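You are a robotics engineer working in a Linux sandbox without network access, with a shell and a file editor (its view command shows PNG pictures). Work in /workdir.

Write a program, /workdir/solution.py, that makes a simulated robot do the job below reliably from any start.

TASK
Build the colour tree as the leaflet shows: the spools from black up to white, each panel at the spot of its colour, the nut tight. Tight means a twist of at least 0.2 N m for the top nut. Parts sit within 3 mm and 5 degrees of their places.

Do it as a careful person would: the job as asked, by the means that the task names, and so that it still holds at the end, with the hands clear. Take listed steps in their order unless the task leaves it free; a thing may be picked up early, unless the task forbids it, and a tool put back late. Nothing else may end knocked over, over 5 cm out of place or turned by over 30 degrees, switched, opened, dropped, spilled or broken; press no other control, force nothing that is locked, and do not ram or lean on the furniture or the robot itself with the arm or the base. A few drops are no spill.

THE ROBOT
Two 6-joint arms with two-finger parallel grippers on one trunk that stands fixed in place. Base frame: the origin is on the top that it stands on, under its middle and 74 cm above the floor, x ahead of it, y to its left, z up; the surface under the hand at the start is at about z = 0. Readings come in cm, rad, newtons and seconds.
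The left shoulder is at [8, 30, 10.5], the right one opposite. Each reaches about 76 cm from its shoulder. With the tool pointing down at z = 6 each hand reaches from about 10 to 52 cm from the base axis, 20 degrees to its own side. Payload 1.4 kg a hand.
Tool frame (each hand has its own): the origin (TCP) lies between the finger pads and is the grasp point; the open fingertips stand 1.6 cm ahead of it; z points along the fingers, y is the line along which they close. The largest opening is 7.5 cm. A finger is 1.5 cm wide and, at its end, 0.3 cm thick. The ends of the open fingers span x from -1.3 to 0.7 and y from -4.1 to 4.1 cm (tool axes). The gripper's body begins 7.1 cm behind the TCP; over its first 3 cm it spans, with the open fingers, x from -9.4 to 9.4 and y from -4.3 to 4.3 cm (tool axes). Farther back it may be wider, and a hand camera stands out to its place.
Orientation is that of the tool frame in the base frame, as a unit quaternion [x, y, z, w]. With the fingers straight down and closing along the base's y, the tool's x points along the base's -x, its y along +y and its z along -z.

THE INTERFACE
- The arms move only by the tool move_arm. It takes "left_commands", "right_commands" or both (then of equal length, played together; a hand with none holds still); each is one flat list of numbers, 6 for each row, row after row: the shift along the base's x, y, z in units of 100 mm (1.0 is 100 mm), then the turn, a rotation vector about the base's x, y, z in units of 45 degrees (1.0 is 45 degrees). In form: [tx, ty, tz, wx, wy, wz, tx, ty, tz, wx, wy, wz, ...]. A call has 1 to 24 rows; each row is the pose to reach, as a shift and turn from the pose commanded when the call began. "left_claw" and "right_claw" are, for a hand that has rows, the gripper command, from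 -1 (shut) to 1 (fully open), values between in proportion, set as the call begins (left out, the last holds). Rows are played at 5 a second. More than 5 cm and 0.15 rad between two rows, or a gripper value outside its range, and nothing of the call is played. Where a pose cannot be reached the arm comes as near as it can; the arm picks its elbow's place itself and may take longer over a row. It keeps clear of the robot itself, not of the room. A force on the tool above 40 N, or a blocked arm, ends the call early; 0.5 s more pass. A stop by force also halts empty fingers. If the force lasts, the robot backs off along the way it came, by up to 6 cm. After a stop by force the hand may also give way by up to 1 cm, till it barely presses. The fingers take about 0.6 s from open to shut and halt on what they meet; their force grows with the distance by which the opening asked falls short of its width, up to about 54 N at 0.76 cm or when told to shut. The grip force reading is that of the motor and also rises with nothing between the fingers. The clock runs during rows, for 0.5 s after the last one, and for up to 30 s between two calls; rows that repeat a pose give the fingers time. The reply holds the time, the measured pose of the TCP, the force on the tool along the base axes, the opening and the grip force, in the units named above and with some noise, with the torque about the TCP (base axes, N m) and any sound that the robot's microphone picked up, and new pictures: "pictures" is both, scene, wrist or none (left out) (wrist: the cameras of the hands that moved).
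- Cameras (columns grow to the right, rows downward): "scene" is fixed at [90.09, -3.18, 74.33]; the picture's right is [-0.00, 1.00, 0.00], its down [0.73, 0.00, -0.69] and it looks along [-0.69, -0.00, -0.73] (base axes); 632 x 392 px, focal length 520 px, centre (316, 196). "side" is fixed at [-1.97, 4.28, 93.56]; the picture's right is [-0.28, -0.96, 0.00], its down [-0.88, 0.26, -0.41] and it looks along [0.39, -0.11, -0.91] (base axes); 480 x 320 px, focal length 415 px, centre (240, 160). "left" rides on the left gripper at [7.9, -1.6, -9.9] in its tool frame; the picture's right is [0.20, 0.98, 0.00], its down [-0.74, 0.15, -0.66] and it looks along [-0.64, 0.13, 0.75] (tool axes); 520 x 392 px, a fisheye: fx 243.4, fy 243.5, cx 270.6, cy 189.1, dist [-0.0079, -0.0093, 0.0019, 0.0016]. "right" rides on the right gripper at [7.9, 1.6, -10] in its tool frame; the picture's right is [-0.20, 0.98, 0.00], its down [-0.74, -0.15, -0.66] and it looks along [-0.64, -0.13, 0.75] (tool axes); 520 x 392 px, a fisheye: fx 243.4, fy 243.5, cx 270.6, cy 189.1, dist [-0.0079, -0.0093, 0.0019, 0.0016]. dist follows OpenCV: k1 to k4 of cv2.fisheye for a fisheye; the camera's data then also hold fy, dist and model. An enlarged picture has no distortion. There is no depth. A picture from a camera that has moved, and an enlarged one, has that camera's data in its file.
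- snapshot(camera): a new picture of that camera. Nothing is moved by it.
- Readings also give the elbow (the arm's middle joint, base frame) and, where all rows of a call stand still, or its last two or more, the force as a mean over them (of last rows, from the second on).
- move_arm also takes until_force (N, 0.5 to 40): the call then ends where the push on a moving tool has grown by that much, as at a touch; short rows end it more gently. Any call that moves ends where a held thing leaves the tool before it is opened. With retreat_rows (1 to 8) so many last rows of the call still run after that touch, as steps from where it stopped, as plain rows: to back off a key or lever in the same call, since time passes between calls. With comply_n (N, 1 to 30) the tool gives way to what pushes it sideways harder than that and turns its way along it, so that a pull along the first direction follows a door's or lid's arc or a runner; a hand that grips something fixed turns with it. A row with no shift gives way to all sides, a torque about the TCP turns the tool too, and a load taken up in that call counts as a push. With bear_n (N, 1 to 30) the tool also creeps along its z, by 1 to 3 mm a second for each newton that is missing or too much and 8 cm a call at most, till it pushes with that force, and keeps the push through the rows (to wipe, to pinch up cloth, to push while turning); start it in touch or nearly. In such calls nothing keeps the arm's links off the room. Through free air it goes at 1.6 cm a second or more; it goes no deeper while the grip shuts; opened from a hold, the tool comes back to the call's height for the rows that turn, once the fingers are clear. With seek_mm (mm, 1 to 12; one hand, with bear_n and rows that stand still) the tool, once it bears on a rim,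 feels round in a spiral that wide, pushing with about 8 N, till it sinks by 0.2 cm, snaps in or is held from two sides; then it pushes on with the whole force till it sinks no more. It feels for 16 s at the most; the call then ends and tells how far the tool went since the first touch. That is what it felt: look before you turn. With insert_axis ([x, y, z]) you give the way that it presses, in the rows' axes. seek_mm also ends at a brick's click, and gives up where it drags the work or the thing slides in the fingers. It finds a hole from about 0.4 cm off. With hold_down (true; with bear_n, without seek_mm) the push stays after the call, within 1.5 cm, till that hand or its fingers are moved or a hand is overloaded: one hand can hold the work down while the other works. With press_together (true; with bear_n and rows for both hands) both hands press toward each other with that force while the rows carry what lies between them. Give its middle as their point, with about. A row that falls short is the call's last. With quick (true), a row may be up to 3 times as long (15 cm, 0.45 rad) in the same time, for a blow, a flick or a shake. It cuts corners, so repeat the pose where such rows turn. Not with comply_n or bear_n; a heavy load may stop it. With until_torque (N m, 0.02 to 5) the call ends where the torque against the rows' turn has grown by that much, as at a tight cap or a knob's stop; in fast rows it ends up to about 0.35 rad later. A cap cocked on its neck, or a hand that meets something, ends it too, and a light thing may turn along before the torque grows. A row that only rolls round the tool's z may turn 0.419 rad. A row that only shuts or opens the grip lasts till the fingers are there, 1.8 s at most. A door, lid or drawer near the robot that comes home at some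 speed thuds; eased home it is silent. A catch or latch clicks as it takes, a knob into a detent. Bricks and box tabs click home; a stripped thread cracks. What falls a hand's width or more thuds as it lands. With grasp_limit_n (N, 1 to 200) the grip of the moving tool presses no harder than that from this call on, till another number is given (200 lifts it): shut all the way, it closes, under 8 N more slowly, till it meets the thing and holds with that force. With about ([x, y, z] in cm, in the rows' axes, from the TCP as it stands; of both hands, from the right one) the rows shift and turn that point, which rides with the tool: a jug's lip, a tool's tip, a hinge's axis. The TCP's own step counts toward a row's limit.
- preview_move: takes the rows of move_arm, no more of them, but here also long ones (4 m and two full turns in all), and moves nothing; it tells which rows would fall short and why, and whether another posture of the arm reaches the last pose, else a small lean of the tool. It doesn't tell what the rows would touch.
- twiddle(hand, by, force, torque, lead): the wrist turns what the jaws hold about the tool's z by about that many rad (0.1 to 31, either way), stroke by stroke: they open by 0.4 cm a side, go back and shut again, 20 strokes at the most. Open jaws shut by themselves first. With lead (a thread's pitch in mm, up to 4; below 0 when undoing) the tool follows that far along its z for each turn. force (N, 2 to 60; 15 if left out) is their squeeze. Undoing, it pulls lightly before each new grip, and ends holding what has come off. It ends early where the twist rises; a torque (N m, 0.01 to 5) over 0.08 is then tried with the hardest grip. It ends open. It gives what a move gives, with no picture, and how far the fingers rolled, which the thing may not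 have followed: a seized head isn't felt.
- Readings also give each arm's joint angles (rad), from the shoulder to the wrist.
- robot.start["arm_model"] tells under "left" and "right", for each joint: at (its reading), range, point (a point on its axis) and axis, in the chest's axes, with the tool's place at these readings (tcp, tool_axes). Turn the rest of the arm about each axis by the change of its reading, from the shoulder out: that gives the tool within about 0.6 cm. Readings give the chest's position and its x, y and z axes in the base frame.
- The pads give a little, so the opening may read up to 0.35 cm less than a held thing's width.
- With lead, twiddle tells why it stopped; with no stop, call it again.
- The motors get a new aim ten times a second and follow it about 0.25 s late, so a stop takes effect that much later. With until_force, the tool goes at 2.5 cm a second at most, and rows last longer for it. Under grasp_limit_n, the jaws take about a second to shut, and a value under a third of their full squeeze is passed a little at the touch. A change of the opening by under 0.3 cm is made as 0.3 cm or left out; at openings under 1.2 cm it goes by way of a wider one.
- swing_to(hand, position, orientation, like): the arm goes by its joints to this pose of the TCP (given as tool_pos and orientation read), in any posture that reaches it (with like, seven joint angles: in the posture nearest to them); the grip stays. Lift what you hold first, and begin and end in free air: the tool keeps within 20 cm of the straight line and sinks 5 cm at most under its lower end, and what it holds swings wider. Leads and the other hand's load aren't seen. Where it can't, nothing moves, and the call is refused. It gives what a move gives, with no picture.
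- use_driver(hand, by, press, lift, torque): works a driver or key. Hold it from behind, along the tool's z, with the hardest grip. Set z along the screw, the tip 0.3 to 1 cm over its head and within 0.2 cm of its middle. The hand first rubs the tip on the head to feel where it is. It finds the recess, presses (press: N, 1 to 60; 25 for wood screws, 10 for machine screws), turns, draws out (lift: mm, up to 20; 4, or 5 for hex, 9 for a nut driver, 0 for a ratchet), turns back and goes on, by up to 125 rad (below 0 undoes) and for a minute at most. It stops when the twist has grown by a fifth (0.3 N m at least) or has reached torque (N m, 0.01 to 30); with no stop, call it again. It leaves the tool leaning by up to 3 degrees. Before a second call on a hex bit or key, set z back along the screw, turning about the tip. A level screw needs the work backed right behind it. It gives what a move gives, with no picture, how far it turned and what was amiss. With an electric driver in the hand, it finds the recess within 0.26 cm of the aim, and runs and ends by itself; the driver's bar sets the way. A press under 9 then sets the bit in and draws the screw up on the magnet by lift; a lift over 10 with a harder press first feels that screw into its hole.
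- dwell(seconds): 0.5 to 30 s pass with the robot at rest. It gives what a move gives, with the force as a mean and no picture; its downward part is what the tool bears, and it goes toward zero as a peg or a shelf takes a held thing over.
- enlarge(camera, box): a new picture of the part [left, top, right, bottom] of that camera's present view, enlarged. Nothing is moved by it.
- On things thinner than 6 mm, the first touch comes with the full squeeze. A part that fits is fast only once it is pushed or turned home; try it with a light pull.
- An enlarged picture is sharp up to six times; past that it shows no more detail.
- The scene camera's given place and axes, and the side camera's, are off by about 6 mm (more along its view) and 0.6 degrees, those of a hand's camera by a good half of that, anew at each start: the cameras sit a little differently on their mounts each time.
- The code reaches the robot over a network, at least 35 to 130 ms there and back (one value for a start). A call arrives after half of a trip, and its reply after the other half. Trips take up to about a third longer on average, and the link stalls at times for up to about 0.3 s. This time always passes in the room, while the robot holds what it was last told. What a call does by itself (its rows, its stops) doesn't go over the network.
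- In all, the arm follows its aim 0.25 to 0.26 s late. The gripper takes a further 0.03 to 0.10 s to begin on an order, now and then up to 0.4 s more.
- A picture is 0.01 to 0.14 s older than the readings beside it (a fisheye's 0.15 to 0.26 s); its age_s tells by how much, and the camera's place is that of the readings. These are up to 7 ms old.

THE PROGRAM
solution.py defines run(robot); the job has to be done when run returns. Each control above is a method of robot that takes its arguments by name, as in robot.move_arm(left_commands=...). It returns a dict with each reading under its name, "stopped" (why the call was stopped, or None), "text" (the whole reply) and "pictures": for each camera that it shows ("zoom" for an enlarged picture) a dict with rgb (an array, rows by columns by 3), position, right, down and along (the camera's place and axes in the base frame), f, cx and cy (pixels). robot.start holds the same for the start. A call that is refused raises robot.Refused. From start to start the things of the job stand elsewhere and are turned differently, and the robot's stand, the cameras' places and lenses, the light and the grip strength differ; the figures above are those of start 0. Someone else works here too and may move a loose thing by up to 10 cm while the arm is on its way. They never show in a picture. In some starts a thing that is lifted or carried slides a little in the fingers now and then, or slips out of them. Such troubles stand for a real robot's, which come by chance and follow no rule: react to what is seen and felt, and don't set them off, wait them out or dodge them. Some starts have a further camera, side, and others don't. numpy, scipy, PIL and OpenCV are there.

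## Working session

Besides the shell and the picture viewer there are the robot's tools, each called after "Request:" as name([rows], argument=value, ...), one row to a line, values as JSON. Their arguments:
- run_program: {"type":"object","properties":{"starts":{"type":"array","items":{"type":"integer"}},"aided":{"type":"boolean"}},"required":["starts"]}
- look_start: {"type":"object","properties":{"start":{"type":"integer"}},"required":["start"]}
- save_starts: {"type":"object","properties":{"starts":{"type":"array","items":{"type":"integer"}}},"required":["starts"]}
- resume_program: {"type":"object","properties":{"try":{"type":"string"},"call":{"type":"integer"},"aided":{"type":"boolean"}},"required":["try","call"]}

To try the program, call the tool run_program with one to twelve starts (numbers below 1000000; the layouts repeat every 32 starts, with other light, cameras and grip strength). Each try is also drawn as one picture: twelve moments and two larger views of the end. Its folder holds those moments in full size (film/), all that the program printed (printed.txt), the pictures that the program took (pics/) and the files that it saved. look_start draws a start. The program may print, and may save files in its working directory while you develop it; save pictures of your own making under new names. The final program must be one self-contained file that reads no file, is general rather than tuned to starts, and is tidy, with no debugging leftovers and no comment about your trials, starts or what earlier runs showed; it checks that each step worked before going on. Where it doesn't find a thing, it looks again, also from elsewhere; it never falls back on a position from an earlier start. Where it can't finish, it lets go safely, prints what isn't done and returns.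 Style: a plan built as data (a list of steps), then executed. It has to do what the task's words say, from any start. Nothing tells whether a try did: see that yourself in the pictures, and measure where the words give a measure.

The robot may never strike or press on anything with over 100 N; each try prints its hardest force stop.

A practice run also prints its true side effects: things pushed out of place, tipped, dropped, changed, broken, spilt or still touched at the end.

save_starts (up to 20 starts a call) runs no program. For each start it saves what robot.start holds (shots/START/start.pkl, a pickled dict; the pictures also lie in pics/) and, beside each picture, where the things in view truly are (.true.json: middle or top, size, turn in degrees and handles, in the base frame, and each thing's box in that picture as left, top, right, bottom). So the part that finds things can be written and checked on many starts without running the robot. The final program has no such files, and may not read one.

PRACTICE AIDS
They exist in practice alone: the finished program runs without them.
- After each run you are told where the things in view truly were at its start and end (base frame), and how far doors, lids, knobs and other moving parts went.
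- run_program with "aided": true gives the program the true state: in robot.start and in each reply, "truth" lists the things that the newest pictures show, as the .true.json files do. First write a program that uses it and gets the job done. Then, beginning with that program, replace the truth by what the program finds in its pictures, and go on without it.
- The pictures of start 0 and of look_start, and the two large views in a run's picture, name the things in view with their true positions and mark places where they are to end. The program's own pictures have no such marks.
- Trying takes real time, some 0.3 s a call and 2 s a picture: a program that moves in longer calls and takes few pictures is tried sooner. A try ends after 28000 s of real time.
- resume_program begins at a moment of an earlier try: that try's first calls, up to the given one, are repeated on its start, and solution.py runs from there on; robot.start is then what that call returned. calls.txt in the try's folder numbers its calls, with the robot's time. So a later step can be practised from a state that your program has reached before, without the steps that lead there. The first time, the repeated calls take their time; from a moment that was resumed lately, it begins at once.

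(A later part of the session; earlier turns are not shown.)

```bash
cd /workdir && cat src/f_arm.py
```

```text
# ---------------------------------------------------------------- cameras and arms

class Trouble(Exception):
    """Something did not go as meant; the step may be tried again."""


class Stopped(Trouble):
    """A move ended early."""


class Scene:
    """Where the things are believed to be, and the robot's latest readings."""

    def __init__(self, robot):
        self.robot, self.readings = robot, robot.start
        self.lying = {}
        self.stands = {}
        self.built = set()
        self.fixtures = FIXTURES + UNKNOWN + [leaflet_zone(60, -60)]
        self.dice = np.random.default_rng(0)
        self.arms = [Arm(self, side) for side in BASES]
        self.fixed = [Camera(self, name) for name in ('side', 'scene') if name in robot.start['pictures']]

    def other(self, arm):
        return self.arms[arm is self.arms[0]]

    def holder(self, name):
        return next((arm for arm in self.arms if arm.load == name), None)

    def things(self, without=None):
        """The solids of all that is on the table; without the foot is also without what is on it."""
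        left_out = {without} | (self.built if without == 'foot' else set())
        solids = [s for name, T in self.lying.items() if name not in left_out for s in moved(SHAPE[name], T)]
        return solids + [s for T in self.stands.values() for s in moved(STAND, T)]

    def place_of(self, name):
        foot = self.lying['foot']
        return slot_pose(foot, name) if name in COLOURS else shifted(foot, SEAT[name] * Z)

    def placed(self, name):
        """Whether a part is on the tree, if not yet exactly in its place."""
        return name in self.lying and norm(gap(self.lying[name], self.place_of(name))[3:]) < 1.3

    def set_foot(self, T):
        for name in self.built:
            self.lying[name] = T @ inv(self.lying['foot']) @ self.lying[name]
        self.lying['foot'] = T

    def fence(self, *more):
        """Keeps the arms to the part of the table on which the work lies."""
        middle, ys = self.lying['foot'][1, 3], [T[1, 3] for T in self.lying.values()]
        left, right = max(62, max(ys) + 17), min(-62, min(ys) - 17)
        self.fixtures = [*FIXTURES, leaflet_zone(middle + 33, middle - 33), *more,
                         box((-20, left, 0), (90, 120, 28)), box((-20, -120, 0), (90, right, 28))]

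    def tree(self):
        return tree_model({name: inv(self.lying['foot']) @ self.lying[name] for name in self.built})

    def blockers(self, without=None):
        """All that may hide something from a camera."""
        return self.things(without) + [s for arm in self.arms for s in arm.solids(without)]


class Camera:
    """A fixed camera. The errors of its given place are learned from sightings of the foot."""
    USUAL = np.zeros(6)
    SPREAD = np.r_[[0.8 * DEG] * 3, [1.3] * 3]
    WOBBLE = 0.02, 0.02 * DEG

    def __init__(self, scene, name):
        self.scene, self.name = scene, name
        self.lens = View(scene.robot.start['pictures'][name])
        self.errors = self.USUAL
        self.cov = np.diag(self.SPREAD ** 2)

    def given(self):
        return self.lens.given

    def place(self, errors):
        return nudged(self.given(), errors)

    def aimed(self):
        """The camera's geometry as it stands now, without a new picture."""
        self.lens.T = self.place(self.errors)
        return self.lens

    def slopes(self, T):
        """How each error would seem to nudge a thing at T."""
        now = self.place(self.errors)
        steps = 1e-4 * np.eye(len(self.errors))
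        return np.array([gap(now @ inv(self.place(self.errors + e)) @ T, T) for e in steps]).T / 1e-4

    def doubt(self, T):
        slopes = self.slopes(T)
        return slopes @ self.cov @ slopes.T + doubt(T, *self.WOBBLE, pivot=self.aimed().eye)

    def sight(self, points, name):
        """The share of these points on a part that the camera sees."""
        lens = self.aimed()
        in_view = lens.holds(lens.pixel(points)) & ((points - lens.eye) @ lens.T[:3, 2] > 1)
        return np.mean(in_view & ~hidden(points, lens.eye, self.scene.blockers(name)))

    def picture(self, frame=None):
        """The whole view, or an enlarged part (left, top, right, bottom) of it."""
        if frame is None:
            picture = self.scene.robot.snapshot(camera=self.name)['pictures'][self.name]
        else:
            picture = self.scene.robot.enlarge(camera=self.name, box=[int(v) for v in frame])['pictures']['zoom']
        return View(picture, self.place(self.errors) @ inv(self.given()))

    def close_up(self, points, border=6):
        """An enlarged picture of the points, or None if they are out of view."""
        lens = self.aimed()
        uv = lens.pixel(points[(points - lens.eye) @ lens.T[:3, 2] > 1])
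        if not lens.holds(uv).any():
            return None
        half = np.maximum(np.ptp(uv, axis=0) / 2 + border, lens.size / 14)
        middle = (uv.min(0) + uv.max(0)) / 2
        return self.picture(np.r_[(middle - half).clip(0, lens.size), (middle + half).clip(0, lens.size)])

    def pictures(self, *regions):
        """An enlarged picture of each set of points that is in view."""
        return [view for view in (self.close_up(points, 12) for points in regions) if view]

    def register(self, views):
        """Finds the foot in the views, learns from it, and sets the views true to it."""
        foot = self.scene.lying['foot']
        prior = self.doubt(foot)
        found = fit(views, self.scene.tree(), foot, prior, self.scene.blockers('foot'))
        if found.support < 0.45 or found.count < 60:
            return None
        step, self.cov = learned(self.cov, self.slopes(foot), prior, found, gap(found.T, foot))
        self.errors = self.errors + step
        self.cov += np.diag((0.02 * self.SPREAD) ** 2)
        for view in views:
            view.T = foot @ inv(found.T) @ view.T
        return found


class Arm(Camera):
    """An arm with its hand camera. Its errors: joint offsets, sag, its base and the camera's mount."""
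    USUAL = np.r_[np.radians([0, 0.35, 0, 0, 0, 0,  0, -0.45, -0.15, -0.65, -1.1, -1.5,  0, -1.1, 0]), 0, 0, -0.2, [0] * 6]
    SPREAD = np.r_[np.radians([0.5, 0.5, 0.4, 2.8, 1.6, 2.8,  0.1, 0.15, 0.15, 0.3, 0.3, 0.3,  0.35, 0.4, 1.2]), 2, 1.6, 0.2,
                   [0.3 * DEG] * 3, [0.3] * 3]
    WOBBLE = 0.08, 0.15 * DEG

    def __init__(self, scene, side):
        super().__init__(scene, side)
        self.nominal = pose(BASES[side])
        self.aim = self.reading()
        self.mount = inv(self.aim) @ self.lens.given
        self.camera_y = round(self.mount[1, 3], 1)
        self.load, self.grip = None, None

    # ----- where the arm is

    def reading(self):
        readings = self.scene.readings
        return pose(readings[self.name + '_tool_pos'], Rotation.from_quat(readings[self.name + '_orientation']).as_matrix())

    def width(self):
        return self.scene.readings[self.name + '_gripper_width']

    def bias(self, q, errors):
        """By how much the joints lie from their readings: an offset, and a sag under the hand's weight."""
        frames = chain(self.nominal, q)
        hand = frames[-1][..., :3, :] @ [-3, 0, -10, 1]
        levers = np.stack([np.cross(F[..., :3, axis], hand - F[..., :3, 3])[..., 2] for F, axis in zip(frames, AXES)], -1)
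        return errors[:6] + errors[6:12] * levers / (0.7 * LEVERS)

    def given(self):
        return self.reading() @ self.mount

    def place(self, errors):
        q = posture(self.nominal, self.reading())
        tool = chain(nudged(self.nominal, errors[12:18]), q + self.bias(q, errors))[-1]
        return tool @ nudged(self.mount, errors[18:])

    def base(self):
        return nudged(self.nominal, self.errors[12:18])

    def joints(self, T=None):
        """The true posture now, or that to which a commanded pose leads."""
        q = posture(self.nominal, self.reading() if T is None else T)
        return q + self.bias(q, self.errors)

    def tool(self):
        return chain(self.base(), self.joints())[-1]

    def held(self):
        return self.tool() @ self.grip

    def solids(self, without=None, q=None):
        frames = chain(self.base(), self.joints() if q is None else q)
        opening = self.width() + (0.7 if without == self.load and without in RADIUS else 0)
        solids = moved(hand_solids(round(opening, 1), self.camera_y), frames[-1])
        solids += [solid.moved(frames[k]) for k, solid in LINK_SOLIDS] + [CAMERA_BOX.moved(frames[-1] @ self.mount)]
        return solids + (moved(SHAPE[self.load], self.held()) if self.load not in (None, without) else [])

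    def pictures(self, *regions):
        return [self.picture()] + super().pictures(*regions)

    # ----- where it can go

    def limits(self):
        low, high = LOW + self.errors[:6].clip(0) + 0.03, HIGH + self.errors[:6].clip(None, 0) - 0.03
        return np.maximum(low, [-2, -0.75, 0.55, -2, -2, -3]), np.minimum(high, [2, 2, 2.8, 2, 2, 3])

    def room(self, q):
        """How far a posture, or each of a stack, lies from the nearest joint limit."""
        low, high = self.limits()
        return np.minimum(q - low, high - q).min(-1)

    def clearance(self, q, solids, opening=None, cargo=None):
        """The gap to the solids in each posture; cargo is a name with its poses in the tool frame."""
        frames = chain(self.base(), q)
        opening = round(self.width() if opening is None else opening, 1)
        groups = [(frames[k], balls) for k, balls in LINK_BALLS] + [(frames[-1], hand_balls(opening, self.camera_y))]
        if cargo:
            groups.append((frames[-1] @ cargo[1], load_balls(cargo[0])))
        points = np.concatenate([at(T, balls[:, :3]) for T, balls in groups], -2)
        return clearance(points, np.concatenate([balls[:, 3] for _, balls in groups]), solids)

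    def surroundings(self):
        return self.scene.things() + self.scene.other(self).solids() + self.scene.fixtures + [TABLE]

    def keep_out(self):
        return moved(KEEP_OUT, self.base() @ inv(self.nominal))

    def allowed(self, *tools):
        """Whether the controller would let the arm go through these poses to the last of them."""
        q = posture(self.base(), np.array(tools))
        aims = self.aims(np.r_[np.linspace(self.joints(), q[0], 12)[1:], q[1:]])
        return f' {len(aims)} (' not in self.scene.robot.preview_move(**self.rows(aims))['text']

    # ----- moving

    def aims(self, postures):
        return chain(self.nominal, postures - self.bias(postures, self.errors))[-1]

    def rows(self, aims):
        steps = np.array([gap(T, self.aim) for T in aims])
        return {self.name + '_commands': np.c_[steps[:, 3:] / 10, steps[:, :3] / (45 * DEG)].ravel().tolist()}

    def send(self, aims, **options):
        """Plays commanded poses, with further ones between those that lie too far apart."""
        aims = [T for A, B in zip([self.aim, *aims], aims) for T in between(A, B, 4.5, 0.14)]
        for first in range(0, len(aims), 24):
            part = aims[first:first + 24]
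            self.scene.readings = self.scene.robot.move_arm(**self.rows(part), **options)
            self.aim = part[-1]
            if self.scene.readings['stopped']:
                self.aim = self.reading()
                raise Stopped(f"the {self.name} arm was {self.scene.readings['stopped']}")

    def play(self, postures, rest=1, **options):
        self.send(self.aims(np.concatenate([postures] + [postures[-1:]] * rest)), **options)

    def slide(self, aim, heights):
        self.send([shifted(aim, z * Z) for z in heights])

    def jaws(self, opening, **options):
        self.send([self.aim] * 2, **{self.name + '_claw': 2 * min(opening / FULL_OPENING, 1) - 1}, **options)
        return self.width()

    def glide(self, T, step=1.0, keep=1.0, **options):
        """Moves the tool straight to T. The command keeps this share of its present lead over the arm."""
        lead = self.joints(self.aim) - self.joints()
        q = posture(self.base(), between(self.tool(), T, step, min(0.11, step / 12)))
        if self.room(q[-1]) < -0.03:
            raise Trouble(f'the {self.name} arm cannot reach')
        self.play(q + lead * np.linspace(1, keep, len(q) + 1)[1:, None], **options)

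    def settle(self, T, point=(0, 0, 0), within=0.1, angle=1.0 * DEG, rounds=5):
        """Corrects until this point of the tool is where it is at T, and the tool turned nearly so."""
        for _ in range(rounds):
            now = self.tool()
            miss, askew = at(T, point) - at(now, point), norm(gap(T, now)[:3]) > angle
            if norm(miss) < within and not askew:
                return
            if norm(gap(self.aim, self.reading())[3:]) > 1.8:
                self.glide(now, keep=0)
                raise Trouble(f'the {self.name} hand does not follow')
            self.glide(T if askew else shifted(now, miss))

    def travel(self, goal, margin=2.5):
        """Goes to a posture along a path that keeps clear of everything, slowly where it is narrow."""
        start, solids, barred = self.joints(), self.surroundings(), self.keep_out()
        cargo = self.load and (self.load, self.grip)
        ends = self.clearance(np.array([start, goal]), solids, cargo=cargo)
        least = min(1, self.clearance(np.array([start, goal]), barred).min() - 0.3)
        for wide in (margin, margin / 2, 0.6):
            def free(q):
                away = norm((q[:, None] - [start, goal]) * LEVERS, axis=-1)
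                need = np.minimum(wide, (ends - 0.2 + 0.06 * (wide - 0.5) * away).min(-1))
                return (self.clearance(q, solids, cargo=cargo) > need) & (self.clearance(q, barred) > least)
            path = plan_path(start, goal, free, *self.limits())
            if path:
                break
        else:
            raise Trouble(f'the {self.name} arm has no free path')
        rows = []
        for a, b in zip(path, path[1:]):
            fine = np.linspace(a, b, 60)
            tools = chain(self.base(), fine)[-1]
            steps = np.array([gap(B, A) for A, B in zip(tools, tools[1:])])
            size = np.maximum(norm(steps[:, 3:], axis=1), 30 * norm(steps[:, :3], axis=1))
            pace = (self.clearance(fine[1:], solids, cargo=cargo) + 0.3).clip(1.0, 3.6)
            clock = np.r_[0, np.cumsum(np.maximum(size / pace, np.abs(b - a).max() / 59 / 0.12))]
            ticks = np.linspace(0, clock[-1], int(clock[-1]) + 2)[1:]
            rows += [a + (b - a) * share for share in np.interp(ticks, clock, np.linspace(0, 1, 60))] + [b]
        self.play(np.array(rows))

    def go(self, T, **options):
        self.travel(posture(self.base(), T), **options)

    def withdraw(self):
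        """Draws the open hand away from what is near it, in a few straight legs: backward if it can."""
        scene, T = self.scene, self.tool()
        solids = scene.things() + scene.other(self).solids() + [TABLE]
        least = min(self.clearance(self.joints()[None], self.surroundings())[0] - 0.2, 0.8)
        steps = np.arange(0, 11, 0.7)
        for _ in range(4):
            back = -T[:3, 2]
            ways = unit(np.array([back, Z + 2 * back, Z + back, 2 * Z + back, Z, *BEVELS @ T[:3, :3].T]))
            pitched = np.array([[T @ pose(R=ry(rate * s * DEG)) for s in steps] for rate in (0, -2.5, 2.5)])
            tools = pose(ways[:, None] * steps[:, None]) @ pitched[:, None]
            q = posture(self.base(), tools)
            free = self.clearance(q, solids)
            clear = np.minimum(free, self.clearance(q, scene.fixtures)) > least
            open_way = np.cumprod((self.room(q) > -0.03) & clear, axis=-1) > 0
            cost = 0.015 * steps + 0.03 * np.arange(len(ways)).clip(0, 8)[:, None] + np.array([0, 0.2, 0.2])[:, None, None]
            worth = free.clip(None, 2.6) + 0.05 * (tools[..., :3, 3] - T[:3, 3]) @ (back + Z) * (free < 2) - cost
            best = np.unravel_index(np.where(open_way, worth, -9).argmax(), worth.shape)
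            T = tools[best]
            if best[-1]:
                self.glide(T, 0.8)
            if free[best] > 2 or not best[-1]:
                return

    def park(self):
        """Draws the hand back and up, out of the other hand's way."""
        q = np.array([0.5 * np.sign(self.nominal[1, 3]), -0.6, 1.5, 1.2, 0, 0])
        if np.abs(self.joints() - q).max() > 0.15:
            self.travel(q)

    def rise(self):
        """Lifts the hand straight up from its start, leaning it outward as far as that needs."""
        T, outward, path = self.tool(), -rz(self.joints()[0]) @ Y, []
        for up in np.arange(1, 15, 1.5):
            q = posture(self.base(), np.array([shifted(swung(T, a * DEG * outward, T[:3, 3]), up * Z) for a in range(60)]))
            path.append(q[np.argmax(self.room(q) > 0)])
        self.play(np.array(path), rest=0)

    def vantages(self, point, near, far, steep):
        """Free postures in which the hand's camera looks down at the point, and the camera's places."""
        rng, n = self.scene.dice, 30000
        R = Rotation.random(n, rng).as_matrix()
        sight = np.einsum('nij,nj->ni', R, unit(rng.uniform((-0.55, -0.5, 1), (0.55, -0.15, 1), (n, 3))))
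        down = sight[:, 2] < -steep
        eyes = point - sight[down] * rng.uniform(near, far, (down.sum(), 1))
        q = posture(self.base(), pose(eyes, R[down]) @ inv(self.mount))
        good = np.flatnonzero(self.room(q) > 0.1)
        if len(good):
            good = good[self.clearance(q[good], self.surroundings(), cargo=self.load and (self.load, self.grip)) > 3.5]
        return q[good], eyes[good]
```

```bash
cd /workdir && cat src/g_grasp.py
```

```text
# ---------------------------------------------------------------- choosing how to hold a part
# A hold is the tool's pose in the part's frame. A way is a few tool poses that must all be free.

YAW_STEP = 12 * DEG
YAWS = pose(R=np.array([rz(k * YAW_STEP) for k in range(30)]))
# The nut is turned in strokes that swing the leaning hand so far to each side.
SWING = 4 * YAW_STEP
TIP_ABOVE = dict(dict.fromkeys(SPOOLS, 0.5), disc=0.0, nut=0.55)
PANEL_OPENING, PANEL_RELEASE = 3.0, 1.8
HAND_OVER_COST = 0.8


def opening_for(name):
    return PANEL_OPENING if name in COLOURS else min(FULL_OPENING, 2 * RADIUS[name] + 2.2)


def round_holds(name):
    """Holds with the fingertips' lowest corner just over the table, leaning more or less."""
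    holds = []
    for tilt in (10, 18, 25, 31, 37, 42, 0, -12, -24, -35):
        R = ry(np.pi - tilt * DEG)
        holds.append(pose(TIP_ABOVE[name] * Z - R @ (np.interp(tilt, (-12, 10), (-0.7, 0.6)), 0, FINGERTIP), R))
    return np.array(holds)


def backed(tools, distance):
    """Where the tool stands before it moves in to a hold, and after it has let go."""
    return tools @ pose(-distance * Z)


@functools.lru_cache
def panel_holds(colour):
    """Holds with both pads well on the panel's faces, and what each is worth for pushing it home."""
    upper = itertools.product((-60, -45, -30, -15, 0, 8, 15, 22, 30, 37, 45, 60, 75),
                              np.arange(-1, 4, 0.8), (13, 12.3, 11.4, 10.4, 9.3, 8.2, 7.1))
    lower = itertools.product((-135, -90, 90, 135, 180), (-0.5, 1.5), (1.5, 3, 5, 8))
    holds = np.array([pose((x, 0, z), ry(np.pi - a * DEG) @ rz(roll))
                      for a, x, z in (*upper, *lower) for roll in (0, np.pi)])
    pads = at(holds, [(0, 0, 1.3), (-1.1, 0, 0.2), (0.5, 0, 0.2), (0, 0, -0.3)])
    on_face = (clearance(pads[:, :, None], 0, SHAPE[colour]) < 0.01).all(-1)
    body = hand_solids(PANEL_OPENING, 0)[4:] + [box((6, -3, -13), (11, 3, -8))]
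    balls = load_balls(colour)
    free = clearance(at(np.linalg.inv(holds), balls[:, :3]), balls[:, 3], body) > 1.3
    holds = holds[on_face & free]
    depth = (clearance(at(holds, [(-0.5, 0, -1.3), (-0.5, 0, -2.2)])[:, :, None], 0, SHAPE[colour]) < 0.01).sum(-1)
    return holds, 0.08 * depth - 0.1 * (np.abs(holds[:, 0, 3]) - 0.5).clip(0)


def beside(hold, holds):
    """For each of the holds, whether a second hand has room there while one hand is at `hold`."""
    balls = hand_balls(PANEL_OPENING, 0)
    balls = balls[balls[:, 1] >= 0]
    hand = hand_solids(PANEL_OPENING, 0)[2:] + [box((6, -3, -13), (10.5, 3, -8.3))]
    points = at(inv(hold) @ holds, balls[:, :3])
    points[..., 1] = np.abs(points[..., 1])
    return clearance(points, balls[:, 3], hand, 1.3) > 1.1


@functools.lru_cache
def hold_pairs(colour):
    holds = panel_holds(colour)[0]
    return np.array([beside(hold, holds) for hold in holds])


def merit(arm, ways, solids, opening):
    """For each way, how comfortably the arm follows it: up to 1.5, or -inf if it cannot."""
    q = posture(arm.base(), np.stack(np.broadcast_arrays(*ways), -3))
    room = arm.room(q).min(-1) / 0.12
    free, off = np.zeros(room.shape), np.zeros(room.shape)
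    if (room > 0).any():
        free[room > 0] = arm.clearance(q[room > 0], solids, opening).min(-1)
        off[room > 0] = arm.clearance(q[room > 0], arm.keep_out(), opening).min(-1)
    least = np.minimum(room, free)
    worth = least.clip(0, 1) + 0.06 * room.clip(0, 4) + 0.1 * free.clip(0, 2.5) - 0.08 * (3 - off).clip(0)
    return np.where(least > 0.05, worth, -np.inf)


def best_pick(scene, name, T, holds, merits):
    """The arm and hold of the highest merit that the controller allows."""
    order = np.argsort(-merits, axis=None)[:min(60, np.isfinite(merits).sum())]
    for side, k in zip(*np.unravel_index(order, (2, len(holds)))):
        scene.arms[1 - side].park()
        if scene.arms[side].allowed(T @ approach(name, holds[k]), T @ holds[k]):
            return scene.arms[side], holds[k]
    raise Trouble('no hand can reach it')


def obstacles(arm, name):
    return arm.scene.things(name) + arm.scene.fixtures


def approach(name, holds):
    """From where the hand looks at a part before it moves in: its fingers are clear of the part there."""
    if name not in COLOURS:
        return shifted(backed(holds, 3), 3 * Z)
    distances = np.arange(5, 12.0)
    tips = at(holds[..., None, :, :] @ pose(-distances[:, None] * Z), [(0, 0, FINGERTIP), (-2, 0, 0), (-4, 0, -2), (-6, 0, -4)])
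    return holds @ pose(-distances[(clearance(tips, 0, SHAPE[name]) > 1.8).argmax(-1)][..., None] * Z)


def pick_merit(arm, name, T, holds):
    solids = obstacles(arm, name) + ([TABLE] if name in COLOURS else [])
    return merit(arm, [T @ approach(name, holds), T @ holds, shifted(T @ holds, 3 * Z)], solids, opening_for(name))


def slot_entry(slot):
    """Where a panel begins its way into the slot: above it and a little away from the trunk."""
    return slot @ pose((1.5, 0, FOOT_H - SLOT_FLOOR + 1.3))


def slot_merit(arm, colour, holds):
    slot = arm.scene.place_of(colour)
    ways = [slot_entry(slot) @ holds, shifted(slot @ holds, 2.9 * Z), slot @ holds, backed(slot @ holds, 3.5)]
    return merit(arm, ways, obstacles(arm, colour) + [TABLE], PANEL_RELEASE)


def rod_merit(arm, name, holds):
    """For each hold, and each turn of the part about the rod."""
    tools = arm.scene.lying['foot'] @ YAWS @ holds[..., None, :, :]
    ways = [shifted(tools, z * Z) for z in (ROD_TOP + 1.8, max(SEAT[name], 12.2))]
    solids = [s for s in obstacles(arm, name) if norm(s.centre[:2] - arm.scene.lying['foot'][:2, 3]) > 0.5]
    merits = merit(arm, ways, solids, opening_for(name))
    return minimum_filter1d(merits, 2 * round(SWING / YAW_STEP) + 1, mode='wrap') if name == 'nut' else merits


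def panel_values(scene, colour, hand_overs):
    """For each arm and hold, how good the best way into the slot is, with so many hand-overs at most."""
    holds, worth = panel_holds(colour)
    values = np.array([slot_merit(arm, colour, holds) + worth for arm in scene.arms])
    for _ in range(hand_overs):
        passed = np.where(hold_pairs(colour), values[::-1, None], -np.inf).max(-1)
        values = np.maximum(values, np.minimum(passed, 1.5) + 0.5 * worth - HAND_OVER_COST)
    return values


def choose_panel_pick(scene, colour):
    holds = panel_holds(colour)[0]
    picks = np.array([pick_merit(arm, colour, scene.lying[colour], holds) for arm in scene.arms])
    for hand_overs in (0, 3):
        total = picks + panel_values(scene, colour, hand_overs)
        if total.max() > 3 - HAND_OVER_COST:
            break
    return best_pick(scene, colour, scene.lying[colour], holds, total)


def choose_meeting(giver, taker):
    """The taker's hold on the giver's panel, and the panel's pose in free air for the hand-over."""
    scene, colour, given = giver.scene, giver.load, inv(giver.grip)
    holds = panel_holds(colour)[0]
    values = np.where(beside(given, holds), panel_values(scene, colour, 2)[scene.arms.index(taker)], -np.inf)
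    rng, n = np.random.default_rng(2), 5000
    places = pose(rng.uniform((20, -14, 24), (38, 14, 38), (n, 3)), Rotation.random(n, rng).as_matrix()) @ pose(-7 * Z)
    solids = scene.things() + scene.fixtures
    gives = merit(giver, [places @ given, places @ approach(colour, given)], solids, PANEL_OPENING)
    places, gives = places[gives > 1.2], gives[gives > 1.2]
    for k in np.argsort(-values)[:min(30, np.isfinite(values).sum())]:
        takes = merit(taker, [places @ holds[k], places @ approach(colour, holds[k])], solids, PANEL_OPENING)
        total = gives + takes - 0.01 * places[:, 2, 3]
        for j in np.argsort(-total)[:min(8, (takes > 1.1).sum())]:
            other = giver.solids(colour, posture(giver.base(), places[j] @ given))
            if taker.clearance(posture(taker.base(), places[j] @ holds[k]), other, PANEL_OPENING) > 0.6:
                return holds[k], places[j]
    raise Trouble('there is no way to hand it over')


def round_values(scene, name, T):
    """For each arm and hold of a turned part at T: the merit of the pick, and that of the whole way to the rod."""
    holds = round_holds(name)
    picks = np.array([pick_merit(arm, name, T, YAWS @ holds[:, None]) for arm in scene.arms])
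    return picks, picks + [rod_merit(arm, name, holds).max(-1, keepdims=True) for arm in scene.arms]


def choose_round_pick(scene, name):
    """The arm and hold for a turned part. A pick that does not lead to the rod costs a second one."""
    picks, totals = round_values(scene, name, scene.lying[name])
    second = max(rod_merit(arm, name, round_holds(name)).max() for arm in scene.arms) - HAND_OVER_COST
    holds = (YAWS @ round_holds(name)[:, None]).reshape(-1, 4, 4)
    return best_pick(scene, name, scene.lying[name], holds, np.maximum(totals, picks + second))
```

```bash
cd /workdir && cat src/h_skills.py
```

```text
# ---------------------------------------------------------------- looking at a thing

def grip_doubt(arm):
    """A held part lies flat between the pads, but it may have slid or turned along them."""
    tool = arm.tool()
    return doubt(arm.held(), [0.4, 0.15, 0.4], np.radians([1, 4, 1]), tool[:3, 3], tool[:3, :3])


def locate(camera, name, T, own):
    """The pose of a thing that is believed to be at T, give or take `own`."""
    views = camera.pictures(corners(name, T))
    found = fit(views, model_of(name), T, camera.doubt(T) + own, camera.scene.blockers(name))
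    if not found.good:
        raise Trouble(f'the {name} part is not where it was')
    return found.T


def check_width(arm):
    if not arm.load or abs(arm.width() - thickness(arm.load) + 0.1) > 0.25:
        raise Trouble('it is not between the fingers')


def check_grip(arm):
    """Makes sure that the part is still in the hand, and measures how it lies there."""
    check_width(arm)
    with contextlib.suppress(Trouble):
        arm.grip = inv(arm.tool()) @ locate(arm, arm.load, arm.held(), grip_doubt(arm))
    return arm.held()


def post_observer(arm, T, points):
    """Brings a hand's camera to where it sees the points, and the panel at T from the side."""
    q, eyes = arm.vantages(points.mean(0), 20, 55, 0.35)
    solids = arm.scene.things() + arm.scene.other(arm).solids()
    way = at(inv(T), eyes)
    worth = np.abs(unit(way)[:, 1]).clip(0, 0.6) - 0.01 * norm(way, axis=1)
    seen = np.array([1 - hidden(points, eye, solids).mean() for eye in eyes])
    if seen.any():
        arm.travel(q[np.argmax(seen + worth)], margin=3.5)


def measure(name, T, cov, focus, cameras, sure=0.4):
    """Where a part near T is against the foot, by each of the cameras that sees the focus points."""
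    scene, witnesses = cameras[0].scene, 0
    foot = scene.lying['foot']
    for camera in cameras:
        if camera is not scene.holder(name) and camera.sight(focus, name) < 0.3:
            continue
        views = camera.pictures(np.r_[corners(name, T), corners('foot', foot)], corners(name, T), focus)
        anchor = views and camera.register(views)
        if anchor:
            blur = carried(anchor.cov, foot, T) + doubt(T, 0.02, 0.1 * DEG)
            T, cov, found = refine(views, model_of(name), T, cov, blur, scene.blockers(name))
            witnesses += found.good and found.support > sure
            if scene.holder(name):
                scene.holder(name).grip = inv(scene.holder(name).tool()) @ T
    if not witnesses:
        raise Trouble('no camera sees it together with the foot')
    return T


def watch(arm, focus, helpers):
    """Measures where the held part is."""
    check_width(arm)
    return measure(arm.load, arm.held(), grip_doubt(arm) + arm.doubt(arm.held()), focus, [arm, *helpers])


# ---------------------------------------------------------------- taking a part

def thickness(name):
    return THICK if name in COLOURS else 2 * RADIUS[name]


def close_on(arm, name, T, hold):
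    arm.settle(T @ (approach(name, hold) @ pose(Z) if name in COLOURS else backed(hold, 3)), within=0.3)
    arm.settle(T @ hold, within=0.2, angle=1.3 * DEG)
    if abs(arm.jaws(0, grasp_limit_n=200 if name in COLOURS else 25) - thickness(name) + 0.1) > 0.25:
        raise Trouble('the fingers did not get hold of it')
    arm.load, arm.grip = name, inv(arm.tool()) @ T


def upright(T):
    """A leaning panel's pose once it has been set straight in its slot."""
    return pose(at(T, 0.8 * Z) - 0.8 * Z, rz(heading(T[:3, 0])))


def slot_is_empty(arm, T):
    """Whether the slot of a stand lies open at T, as far as any camera can tell."""
    scene, model, told = arm.scene, model_of('empty slot'), []
    for camera in (arm, *scene.fixed):
        if len(Samples(camera.aimed(), model, T, scene.blockers()).uv) > 10:
            views = camera.pictures(at(T, 1.6 * Z + 2.5 * BEVELS))
            own = doubt(T, [0.3, 0.3, 0.05], np.radians([0.1, 0.1, 2]))
            told.append(fit(views, model, T, camera.doubt(T) + own, scene.blockers()).support > 0.5)
            if told[-1]:
                break
    return any(told) or not told


def draw_out(arm, T):
    """Pulls a panel out of its stand, which is light and comes along if the tab is canted."""
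    for cant in (0, 2, -2):
        tool = T @ pose(R=rx(cant * DEG)) @ inv(arm.grip)
        if cant:
            arm.settle(tool, within=0.3)
        arm.glide(shifted(tool, 3.5 * Z), 0.4)
        if slot_is_empty(arm, T):
            return
        arm.glide(tool, 0.5)
    let_go(arm, T, PANEL_OPENING)
    raise Trouble('it sticks in its stand')


def grasp(arm, name, hold):
    scene = arm.scene
    arm.jaws(opening_for(name))
    arm.go(upright(scene.lying[name]) @ approach(name, hold))
    scene.lying[name] = locate(arm, name, scene.lying[name], resting_doubt(name, scene.lying[name], 0.6))
    close_on(arm, name, upright(scene.lying[name]), hold)


def take(arm, name, hold):
    grasp(arm, name, hold)
    T = upright(arm.scene.lying.pop(name))
    if name in COLOURS:
        draw_out(arm, T)
    else:
        arm.glide(shifted(arm.tool(), 3.5 * Z), 0.6)
    check_grip(arm)


def hand_over(giver):
    name, taker = giver.load, giver.scene.other(giver)
    check_grip(giver)
    hold, place = choose_meeting(giver, taker)
    giver.go(place @ inv(giver.grip))
    taker.jaws(PANEL_OPENING)
    taker.go(check_grip(giver) @ approach(name, hold))
    T = locate(taker, name, giver.held(), giver.doubt(giver.held()) + grip_doubt(giver))
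    close_on(taker, name, T, hold)
    giver.jaws(PANEL_OPENING)
    giver.load = None
    giver.glide(giver.tool() @ giver.grip @ approach(name, inv(giver.grip)))
    giver.park()
    return taker


# ---------------------------------------------------------------- putting a part in its place

STROKE, HOVER = 1.3, 0.35


def steer(arm, T, within, *sights):
    """Lowers the held part to T in the same short stroke again and again, and mends the aim
    by what is seen: the joints' friction and play then act alike each time."""
    arm.glide(shifted(T, STROKE * Z) @ inv(arm.grip), keep=0)
    aim = shifted(arm.aim, -0.75 * STROKE * Z)
    for count in range(8):
        arm.slide(aim, STROKE * np.array([0.6, 0.9, 0.9, 0.7, 0.5, 0.3, 0.15, 0.05, 0, 0]))
        miss = gap(T, watch(arm, *sights))
        askew = norm(miss[:3]) > (1.3 + 0.3 * count) * DEG
        if norm(miss[3:5]) < within * (1 + count / 6) and abs(miss[5]) < 0.2 and not askew:
            return
        aim = shifted(swung(aim, miss[:3] * askew, (aim @ arm.grip)[:3, 3]), miss[3:] * (0.8 if count > 1 else 1))
    raise Trouble('it does not come to rest over its place')


def enter(arm, T, push, depth, within, *sights):
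    """Sets the held part just over the mouth T of its place, and pushes until it is in by `depth`."""
    for _ in range(5):
        steer(arm, shifted(T, HOVER * Z), within, *sights)
        arm.slide(arm.aim, np.linspace(0, -HOVER - push, 7)[1:])
        if watch(arm, *sights)[2, 3] < T[2, 3] - depth:
            return
        arm.slide(arm.aim, [0.5, 1.0, 1.5])
    raise Trouble('it does not go in')


def let_go(arm, T, opening):
    arm.jaws(opening)
    arm.scene.lying[arm.load], arm.load = T, None
    arm.withdraw()


def sits_well(scene, name):
    """Measures a part that has been let go in its place, with a hand's camera brought near if need be."""
    place = scene.place_of(name)
    points = corners(name, place)
    if max(arm.sight(points, name) for arm in scene.arms) < 0.5:
        observer = scene.arms[int(points[:, 1].mean() < scene.lying['foot'][1, 3])]
        scene.other(observer).park()
        post_observer(observer, place, points)
    play = doubt(place, [0.05, 0.05, 0.3], np.radians([2, 1, 0.6] if name in COLOURS else 0.3), axes=place[:3, :3])
    scene.built.discard(name)
    T = scene.lying[name] = measure(name, place, play, points, scene.arms + scene.fixed, 0.52)
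    scene.built.add(name)
    return norm((corners(name, T) - points).mean(0)) < 0.2 and norm(gap(T, place)[:3]) < 3 * DEG


def rod_axis(arm, name, hold):
    """The foot's frame, turned about the rod so that the hold suits the arm best."""
    return arm.scene.lying['foot'] @ YAWS[rod_merit(arm, name, hold).argmax()]


def set_on_tip(arm, axis, *entry):
    sights = at(axis, (ROD_TOP + 0.5) * Z + 1.2 * BEVELS), arm.scene.fixed
    arm.go(shifted(axis, (ROD_TOP + 1.8) * Z) @ inv(arm.grip))
    watch(arm, *sights)
    enter(arm, shifted(axis, ROD_TOP * Z), *entry, *sights)


def put_on_rod(arm):
    scene, name = arm.scene, arm.load
    axis = rod_axis(arm, name, inv(arm.grip))
    set_on_tip(arm, axis, 0.7, 0.35, 0.13)
    heights = np.arange(ROD_TOP - 0.8, SEAT[name] + 0.15, -0.2)
    tools = np.array([shifted(axis, z * Z) @ inv(arm.grip) for z in heights])
    q = posture(arm.base(), tools)
    good = (arm.room(q) > 0) & (arm.clearance(q, scene.things() + [TABLE], opening_for(name)) > 0.3)
    last = np.argmin(np.r_[good, False]) - 1
    for k in range(last % 10, last + 1, 10):
        arm.glide(tools[k])
    let_go(arm, scene.place_of(name), opening_for(name))


def press_home(arm):
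    """Pushes the held panel to its slot's floor. As it is let go, the fingers once more come near, to right it."""
    slot = arm.scene.place_of(arm.load)
    arm.slide(arm.aim, np.linspace(0, slot[2, 3] - arm.held()[2, 3] - 0.15, 6)[1:])
    arm.jaws(PANEL_RELEASE)
    arm.jaws(THICK + 0.5)
    let_go(arm, slot, PANEL_RELEASE)


def put_in_slot(arm):
    scene, name = arm.scene, arm.load
    slot = scene.place_of(name)
    mouth = shifted(slot, (FOOT_H - SLOT_FLOOR) * Z)
    focus = at(mouth, list(itertools.product((-1.9, 0, 1.9), (-0.4, 0.4), (0.1, 1.5))))
    arm.go(slot_entry(slot) @ inv(arm.grip))
    post_observer(scene.other(arm), slot, focus)
    sights = focus, [scene.other(arm)] + scene.fixed
    watch(arm, *sights)
    enter(arm, mouth, 0.55, 0.27, 0.05, *sights)
    press_home(arm)


def true_up(scene, colour):
    """Takes hold of a panel again while it leans in its slot or stands too high."""
    slot, (holds, worth) = scene.place_of(colour), panel_holds(colour)
    for _ in range(4):
        if sits_well(scene, colour):
            return
        merits = [pick_merit(arm, colour, slot, holds) + slot_merit(arm, colour, holds) + worth for arm in scene.arms]
        arm, hold = best_pick(scene, colour, slot, holds, np.array(merits))
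        grasp(arm, colour, hold)
        press_home(arm)
    raise Trouble('it does not sit in its place')


def free_places(scene, name):
    """Upright poses on the open table, where either hand has room to come by."""
    points = np.array(list(itertools.product(range(16, 46, 3), range(-44, 45, 4), [0])), float)
    room = clearance(points[:, None] + Z, RADIUS.get(name, 7), scene.things() + scene.fixtures, 6)
    return pose(points[room > min(4.5, room.max() - 1)])


def set_down(arm, places):
    """Lowers the held part to the table at the best of these resting poses, and lets it go."""
    name, hold = arm.load, inv(arm.grip)
    places = places.reshape(-1, 4, 4)
    merits = pick_merit(arm, name, places, hold)
    if not np.isfinite(merits).any():
        raise Trouble('there is no free place for it')
    T = places[merits.argmax()]
    arm.scene.other(arm).park()
    arm.go(shifted(T, 3 * Z) @ hold)
    arm.settle(shifted(T, 0.1 * Z) @ hold, within=0.2)
    let_go(arm, T, opening_for(name))


# ---------------------------------------------------------------- the nut

PITCH, NUT_GRIP, TWIST = 0.125, 35, 0.3


def swing(arm, axis, z, hold, end, **options):
    """Takes the hand round the rod to one end of a stroke, in step with a nut at the height z."""
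    now = heading((inv(axis) @ arm.tool() @ inv(hold))[:3, 0])
    angles = np.linspace(now, end, int(abs(end - now) / 0.11) + 2)[1:]
    arm.play(posture(arm.base(), np.array([axis @ pose(z * Z, rz(a)) @ hold for a in angles])), **options)


def start_on_thread(arm):
    """Sets the held nut on the rod's tip and gives it its first stroke."""
    axis = rod_axis(arm, 'nut', inv(arm.grip))
    set_on_tip(arm, axis @ pose(R=rz(SWING)), 0.45, 0.035, 0.07)
    z = arm.held()[2, 3]
    arm.scene.lying['nut'], arm.load = shifted(axis, z * Z), None
    arm.scene.built.add('nut')
    swing(arm, axis, z - 0.15, inv(arm.grip), -SWING)
    arm.jaws(opening_for('nut'))
    arm.withdraw()


def nut_height(arm):
    scene, T = arm.scene, arm.scene.lying['nut']
    play = doubt(T, [0.03, 0.03, 0.25], 0.3 * DEG)
    scene.lying['nut'] = measure('nut', T, play, corners('nut', T), [arm, *scene.fixed])
    return scene.lying['nut'][2, 3] - scene.lying['foot'][2, 3]


def screw_down(arm, hold):
    """Turns the nut stroke by stroke, until it is down and the twist has stopped two strokes running."""
    axis, opening = rod_axis(arm, 'nut', hold), opening_for('nut')
    first = axis @ pose(R=rz(SWING)) @ hold
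    arm.jaws(opening)
    arm.go(shifted(backed(first, 3), (ROD_TOP + 1) * Z))
    z, stops = nut_height(arm), 0
    arm.settle(shifted(first, z * Z), within=0.2)
    for stroke in range(45):
        if abs(arm.jaws(0, grasp_limit_n=NUT_GRIP) - thickness('nut') + 0.15) > 0.3:
            raise Trouble('the fingers did not get hold of it')
        try:
            swing(arm, axis, z - 0.1, hold, -SWING, until_torque=TWIST)
            stops, z = 0, z - PITCH * SWING / np.pi
        except Stopped:
            stops += 1
        arm.jaws(opening)
        if stops or stroke % 4 == 3:
            z = nut_height(arm)
        if stops > 1:
            if z > SEAT['nut'] + 0.1:
                raise Trouble('it jams before it is down')
            return arm.withdraw()
        swing(arm, axis, z, hold, SWING)
    raise Trouble('it does not get tight')
```

```bash
cd /workdir && cat src/i_survey.py src/j_plan.py
```

```text
# ---------------------------------------------------------------- surveying the table

def record(camera, view):
    return Survey(view, [solid for arm in camera.scene.arms for solid in arm.solids()])


def scan(arm):
    """Takes the hand's camera along an arc above the table, and pauses for each view."""
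    for a in (-1, -0.35, 0.35, 1):
        q = posture(arm.base(), arm.base() @ pose(R=rz(a)) @ pose((24, 0, 13), ry(np.pi - 28 * DEG)))
        if arm.room(q) > 0 and arm.clearance(q[None], arm.surroundings())[0] > 2:
            arm.travel(q)
            yield arm
    arm.park()


def tour(arm, point, stops):
    """Takes the hand's camera to very different postures from which it sees the point, and pauses in each."""
    q, _ = arm.vantages(point, 24, 52, 0.55)
    seen = [arm.joints()]
    for stop in range(min(stops, len(q))):
        novelty = norm(q[:, None] - np.array(seen), axis=-1).min(1)
        seen.append(q[novelty.argmax() if stop else novelty.argmin()])
        arm.travel(seen[-1], margin=3.5)
        yield arm
    arm.park()


def find_foot(scene):
    """Looks for the foot with one camera after another: first where it was, if that is known."""
    known = [scene.lying['foot']] if 'foot' in scene.lying else []
    for camera in itertools.chain(scene.fixed, *map(scan, scene.arms)):
        for guess in known + [T for _, T in sweep([record(camera, camera.picture())], foot_template(), 60, 2)]:
            views = camera.pictures(corners('foot', guess))
            if views:
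                own = doubt(guess, [1.5, 1.5, 0], [0, 0, 4 * DEG])
                T, _, found = refine(views, scene.tree(), guess, own, camera.doubt(guess), scene.blockers('foot'))
                if found.support > 0.5 and found.count > 120:
                    if not known or norm(gap(T, known[0]) * [8, 8, 8, 1, 1, 1]) > 0.4:
                        scene.set_foot(T)
                    return
    raise Trouble('the foot is not to be seen')


def photograph(scene):
    """Pictures of the whole table. On the way each camera learns its errors from the foot."""
    foot, surveys = scene.lying['foot'], []
    for camera in itertools.chain(scene.fixed, *(tour(arm, at(foot, 4 * Z), 4) for arm in scene.arms)):
        views = camera.pictures(corners('foot', foot))
        if views and camera.register(views) and camera in scene.arms:
            surveys.append(record(camera, views[0]))
    for camera in scene.fixed:
        tiles = [box((x, y, 0), (x + 28, y + 32, 4)).corners for x in (1, 27) for y in foot[1, 3] + np.arange(-58, 30, 28)]
        surveys += [record(camera, view) for view in [camera.picture(), *camera.pictures(*tiles)]]
    for arm in itertools.chain(*map(scan, scene.arms)):
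        surveys += [record(arm, arm.picture()), record(arm, arm.picture((140, 0, 400, 200)))]
    return surveys


def find_parts(scene, surveys, names):
    for name in names:
        scene.lying.pop(name, None)
    for colour in (name for name in names if name in COLOURS):
        T = find_panel(surveys, colour, scene.things())
        if T is not None:
            scene.lying[colour] = T
    for colour in (name for name in names if name in COLOURS and name in scene.lying):
        scene.lying[colour] = scene.stands[colour] = examine(surveys, colour, scene.lying[colour], scene.things(colour))[1]
    scene.lying.update(find_rounds(surveys, [name for name in names if name in RADIUS], scene.things()))


def survey(scene, latest=None):
    """Finds the foot and all parts that are still to be built in, looking again from elsewhere for any missing."""
    for arm in scene.arms:
        arm.park()
    find_foot(scene)
    for arm in scene.arms:
        arm.park()
    scene.fence(*UNKNOWN)
    names = [name for name in (*COLOURS, *RADIUS) if name not in scene.built and not scene.holder(name)]
    surveys = photograph(scene)
    if latest in names and examine(surveys, latest, scene.place_of(latest), scene.things(latest))[0] > 0.5:
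        scene.lying[latest] = scene.place_of(latest)
        names.remove(latest)
    find_parts(scene, surveys, names)
    for x in (18, 38):
        if set(names) <= set(scene.lying):
            break
        for y in scene.lying['foot'][1, 3] + np.array([-36, -12, 12, 36]):
            for arm in tour(scene.arms[int(y < 0)], np.array([x, y, 2]), 2):
                surveys += [record(arm, view) for view in arm.pictures(np.array([x, y, 2]) + 13 * BEVELS)]
        find_parts(scene, surveys, names)
    scene.fence()


# ---------------------------------------------------------------- the steps

def raise_hands(scene):
    for arm in scene.arms:
        arm.rise()


def fetch_round(scene, name):
    """Gets a turned part into a hand that can put it on the rod; from afar, by way of the table's middle."""
    for _ in range(3):
        arm = scene.holder(name)
        if arm is None:
            arm, hold = choose_round_pick(scene, name)
            take(arm, name, hold)
        if rod_merit(arm, name, inv(arm.grip)).max() > 0:
            return arm
        places = free_places(scene, name)
        places = places[(pick_merit(arm, name, places[:, None] @ YAWS, inv(arm.grip)) > 0.8).any(1)][::2]
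        values = np.array([round_values(scene, name, T)[1].max() for T in places])
        set_down(arm, places[values > values.max(initial=0) - 0.15][:, None] @ YAWS)
    raise Trouble('no hand gets it to the rod')


def fetch_panel(scene, colour):
    """Gets a panel into a hand that can put it in its slot, passing it from hand to hand as often as that needs."""
    arm = scene.holder(colour)
    if arm is None:
        arm, hold = choose_panel_pick(scene, colour)
        take(arm, colour, hold)
    for _ in range(5):
        if slot_merit(arm, colour, inv(arm.grip)) > 0:
            return arm
        arm = hand_over(arm)
        check_grip(arm)
    raise Trouble('no hand gets it to its slot')


def thread_on(scene, name):
    if not scene.placed(name):
        put_on_rod(fetch_round(scene, name))
    if not sits_well(scene, name):
        raise Trouble('it does not sit in its place')


def plug_in(scene, colour):
    if not scene.placed(colour):
        put_in_slot(fetch_panel(scene, colour))
    true_up(scene, colour)


def start_nut(scene, name):
    if not scene.placed(name):
        start_on_thread(fetch_round(scene, name))


def tighten_nut(scene):
    holds = round_holds('nut')
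    merits = np.array([rod_merit(arm, 'nut', holds).max(-1) for arm in scene.arms])
    side, k = np.unravel_index(merits.argmax(), merits.shape)
    scene.arms[1 - side].park()
    screw_down(scene.arms[side], holds[k])


def clear_hands(scene):
    for arm in scene.arms:
        arm.park()


Step = collections.namedtuple('Step', 'title action part', defaults=[None])
PLAN = [Step('raise the hands', raise_hands),
        Step('find the parts', survey),
        *(Step(f'put the {name} spool on the rod', thread_on, name) for name in SPOOLS),
        *(Step(f'put the {colour} panel in its slot', plug_in, colour)
          for colour in ('yellow', 'orange', 'red', 'purple', 'blue', 'green')),
        Step('put the disc on the rod', thread_on, 'disc'),
        Step('start the nut on its thread', start_nut, 'nut'),
        Step('tighten the nut', tighten_nut),
        *(Step(f'see that the {colour} panel still stands upright', true_up, colour) for colour in COLOURS),
        Step('clear the hands', clear_hands)]
ATTEMPTS = 5


# ---------------------------------------------------------------- carrying out the plan

def regain_footing(scene, part):
    """After trouble: backs the hands off, and looks at the table anew unless the part is still in a hand."""
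    for arm in scene.arms:
        try:
            check_width(arm)
        except Trouble:
            arm.load = None
    for arm in scene.arms:
        if not arm.load:
            arm.jaws(min(FULL_OPENING, arm.width() + 1.5))
        arm.withdraw()
    if not (part and scene.holder(part)):
        survey(scene, part)


def carry_out(scene, step):
    for attempt in range(ATTEMPTS):
        try:
            if attempt:
                regain_footing(scene, step.part)
            if step.part is None:
                step.action(scene)
            elif step.part in scene.lying or scene.holder(step.part):
                step.action(scene, step.part)
            else:
                raise Trouble('it is not to be found')
            return True
        except (Trouble, scene.robot.Refused) as trouble:
            print(f'Trouble with "{step.title}": {trouble}')
    return False


def give_up(scene, steps):
    """Puts what the hands hold on the table, draws them back, and tells what is left undone."""
    for arm in scene.arms:
        with contextlib.suppress(Trouble, scene.robot.Refused):
            if arm.load:
                sides = [pose(R=ry(a * DEG)) for a in ((0, 90, 180, 270) if arm.load in COLOURS else (0,))]
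                sides = np.array([shifted(T, -corners(arm.load, T)[:, 2].min() * Z) for T in sides])
                set_down(arm, free_places(scene, arm.load)[:, None, None] @ YAWS[:, None] @ sides)
            arm.park()
    print('Not done:', '; '.join(step.title for step in steps))


def run(robot):
    scene = Scene(robot)
    for index, step in enumerate(PLAN):
        if not carry_out(scene, step):
            return give_up(scene, PLAN[index:])
    print('The colour tree is built.')
```

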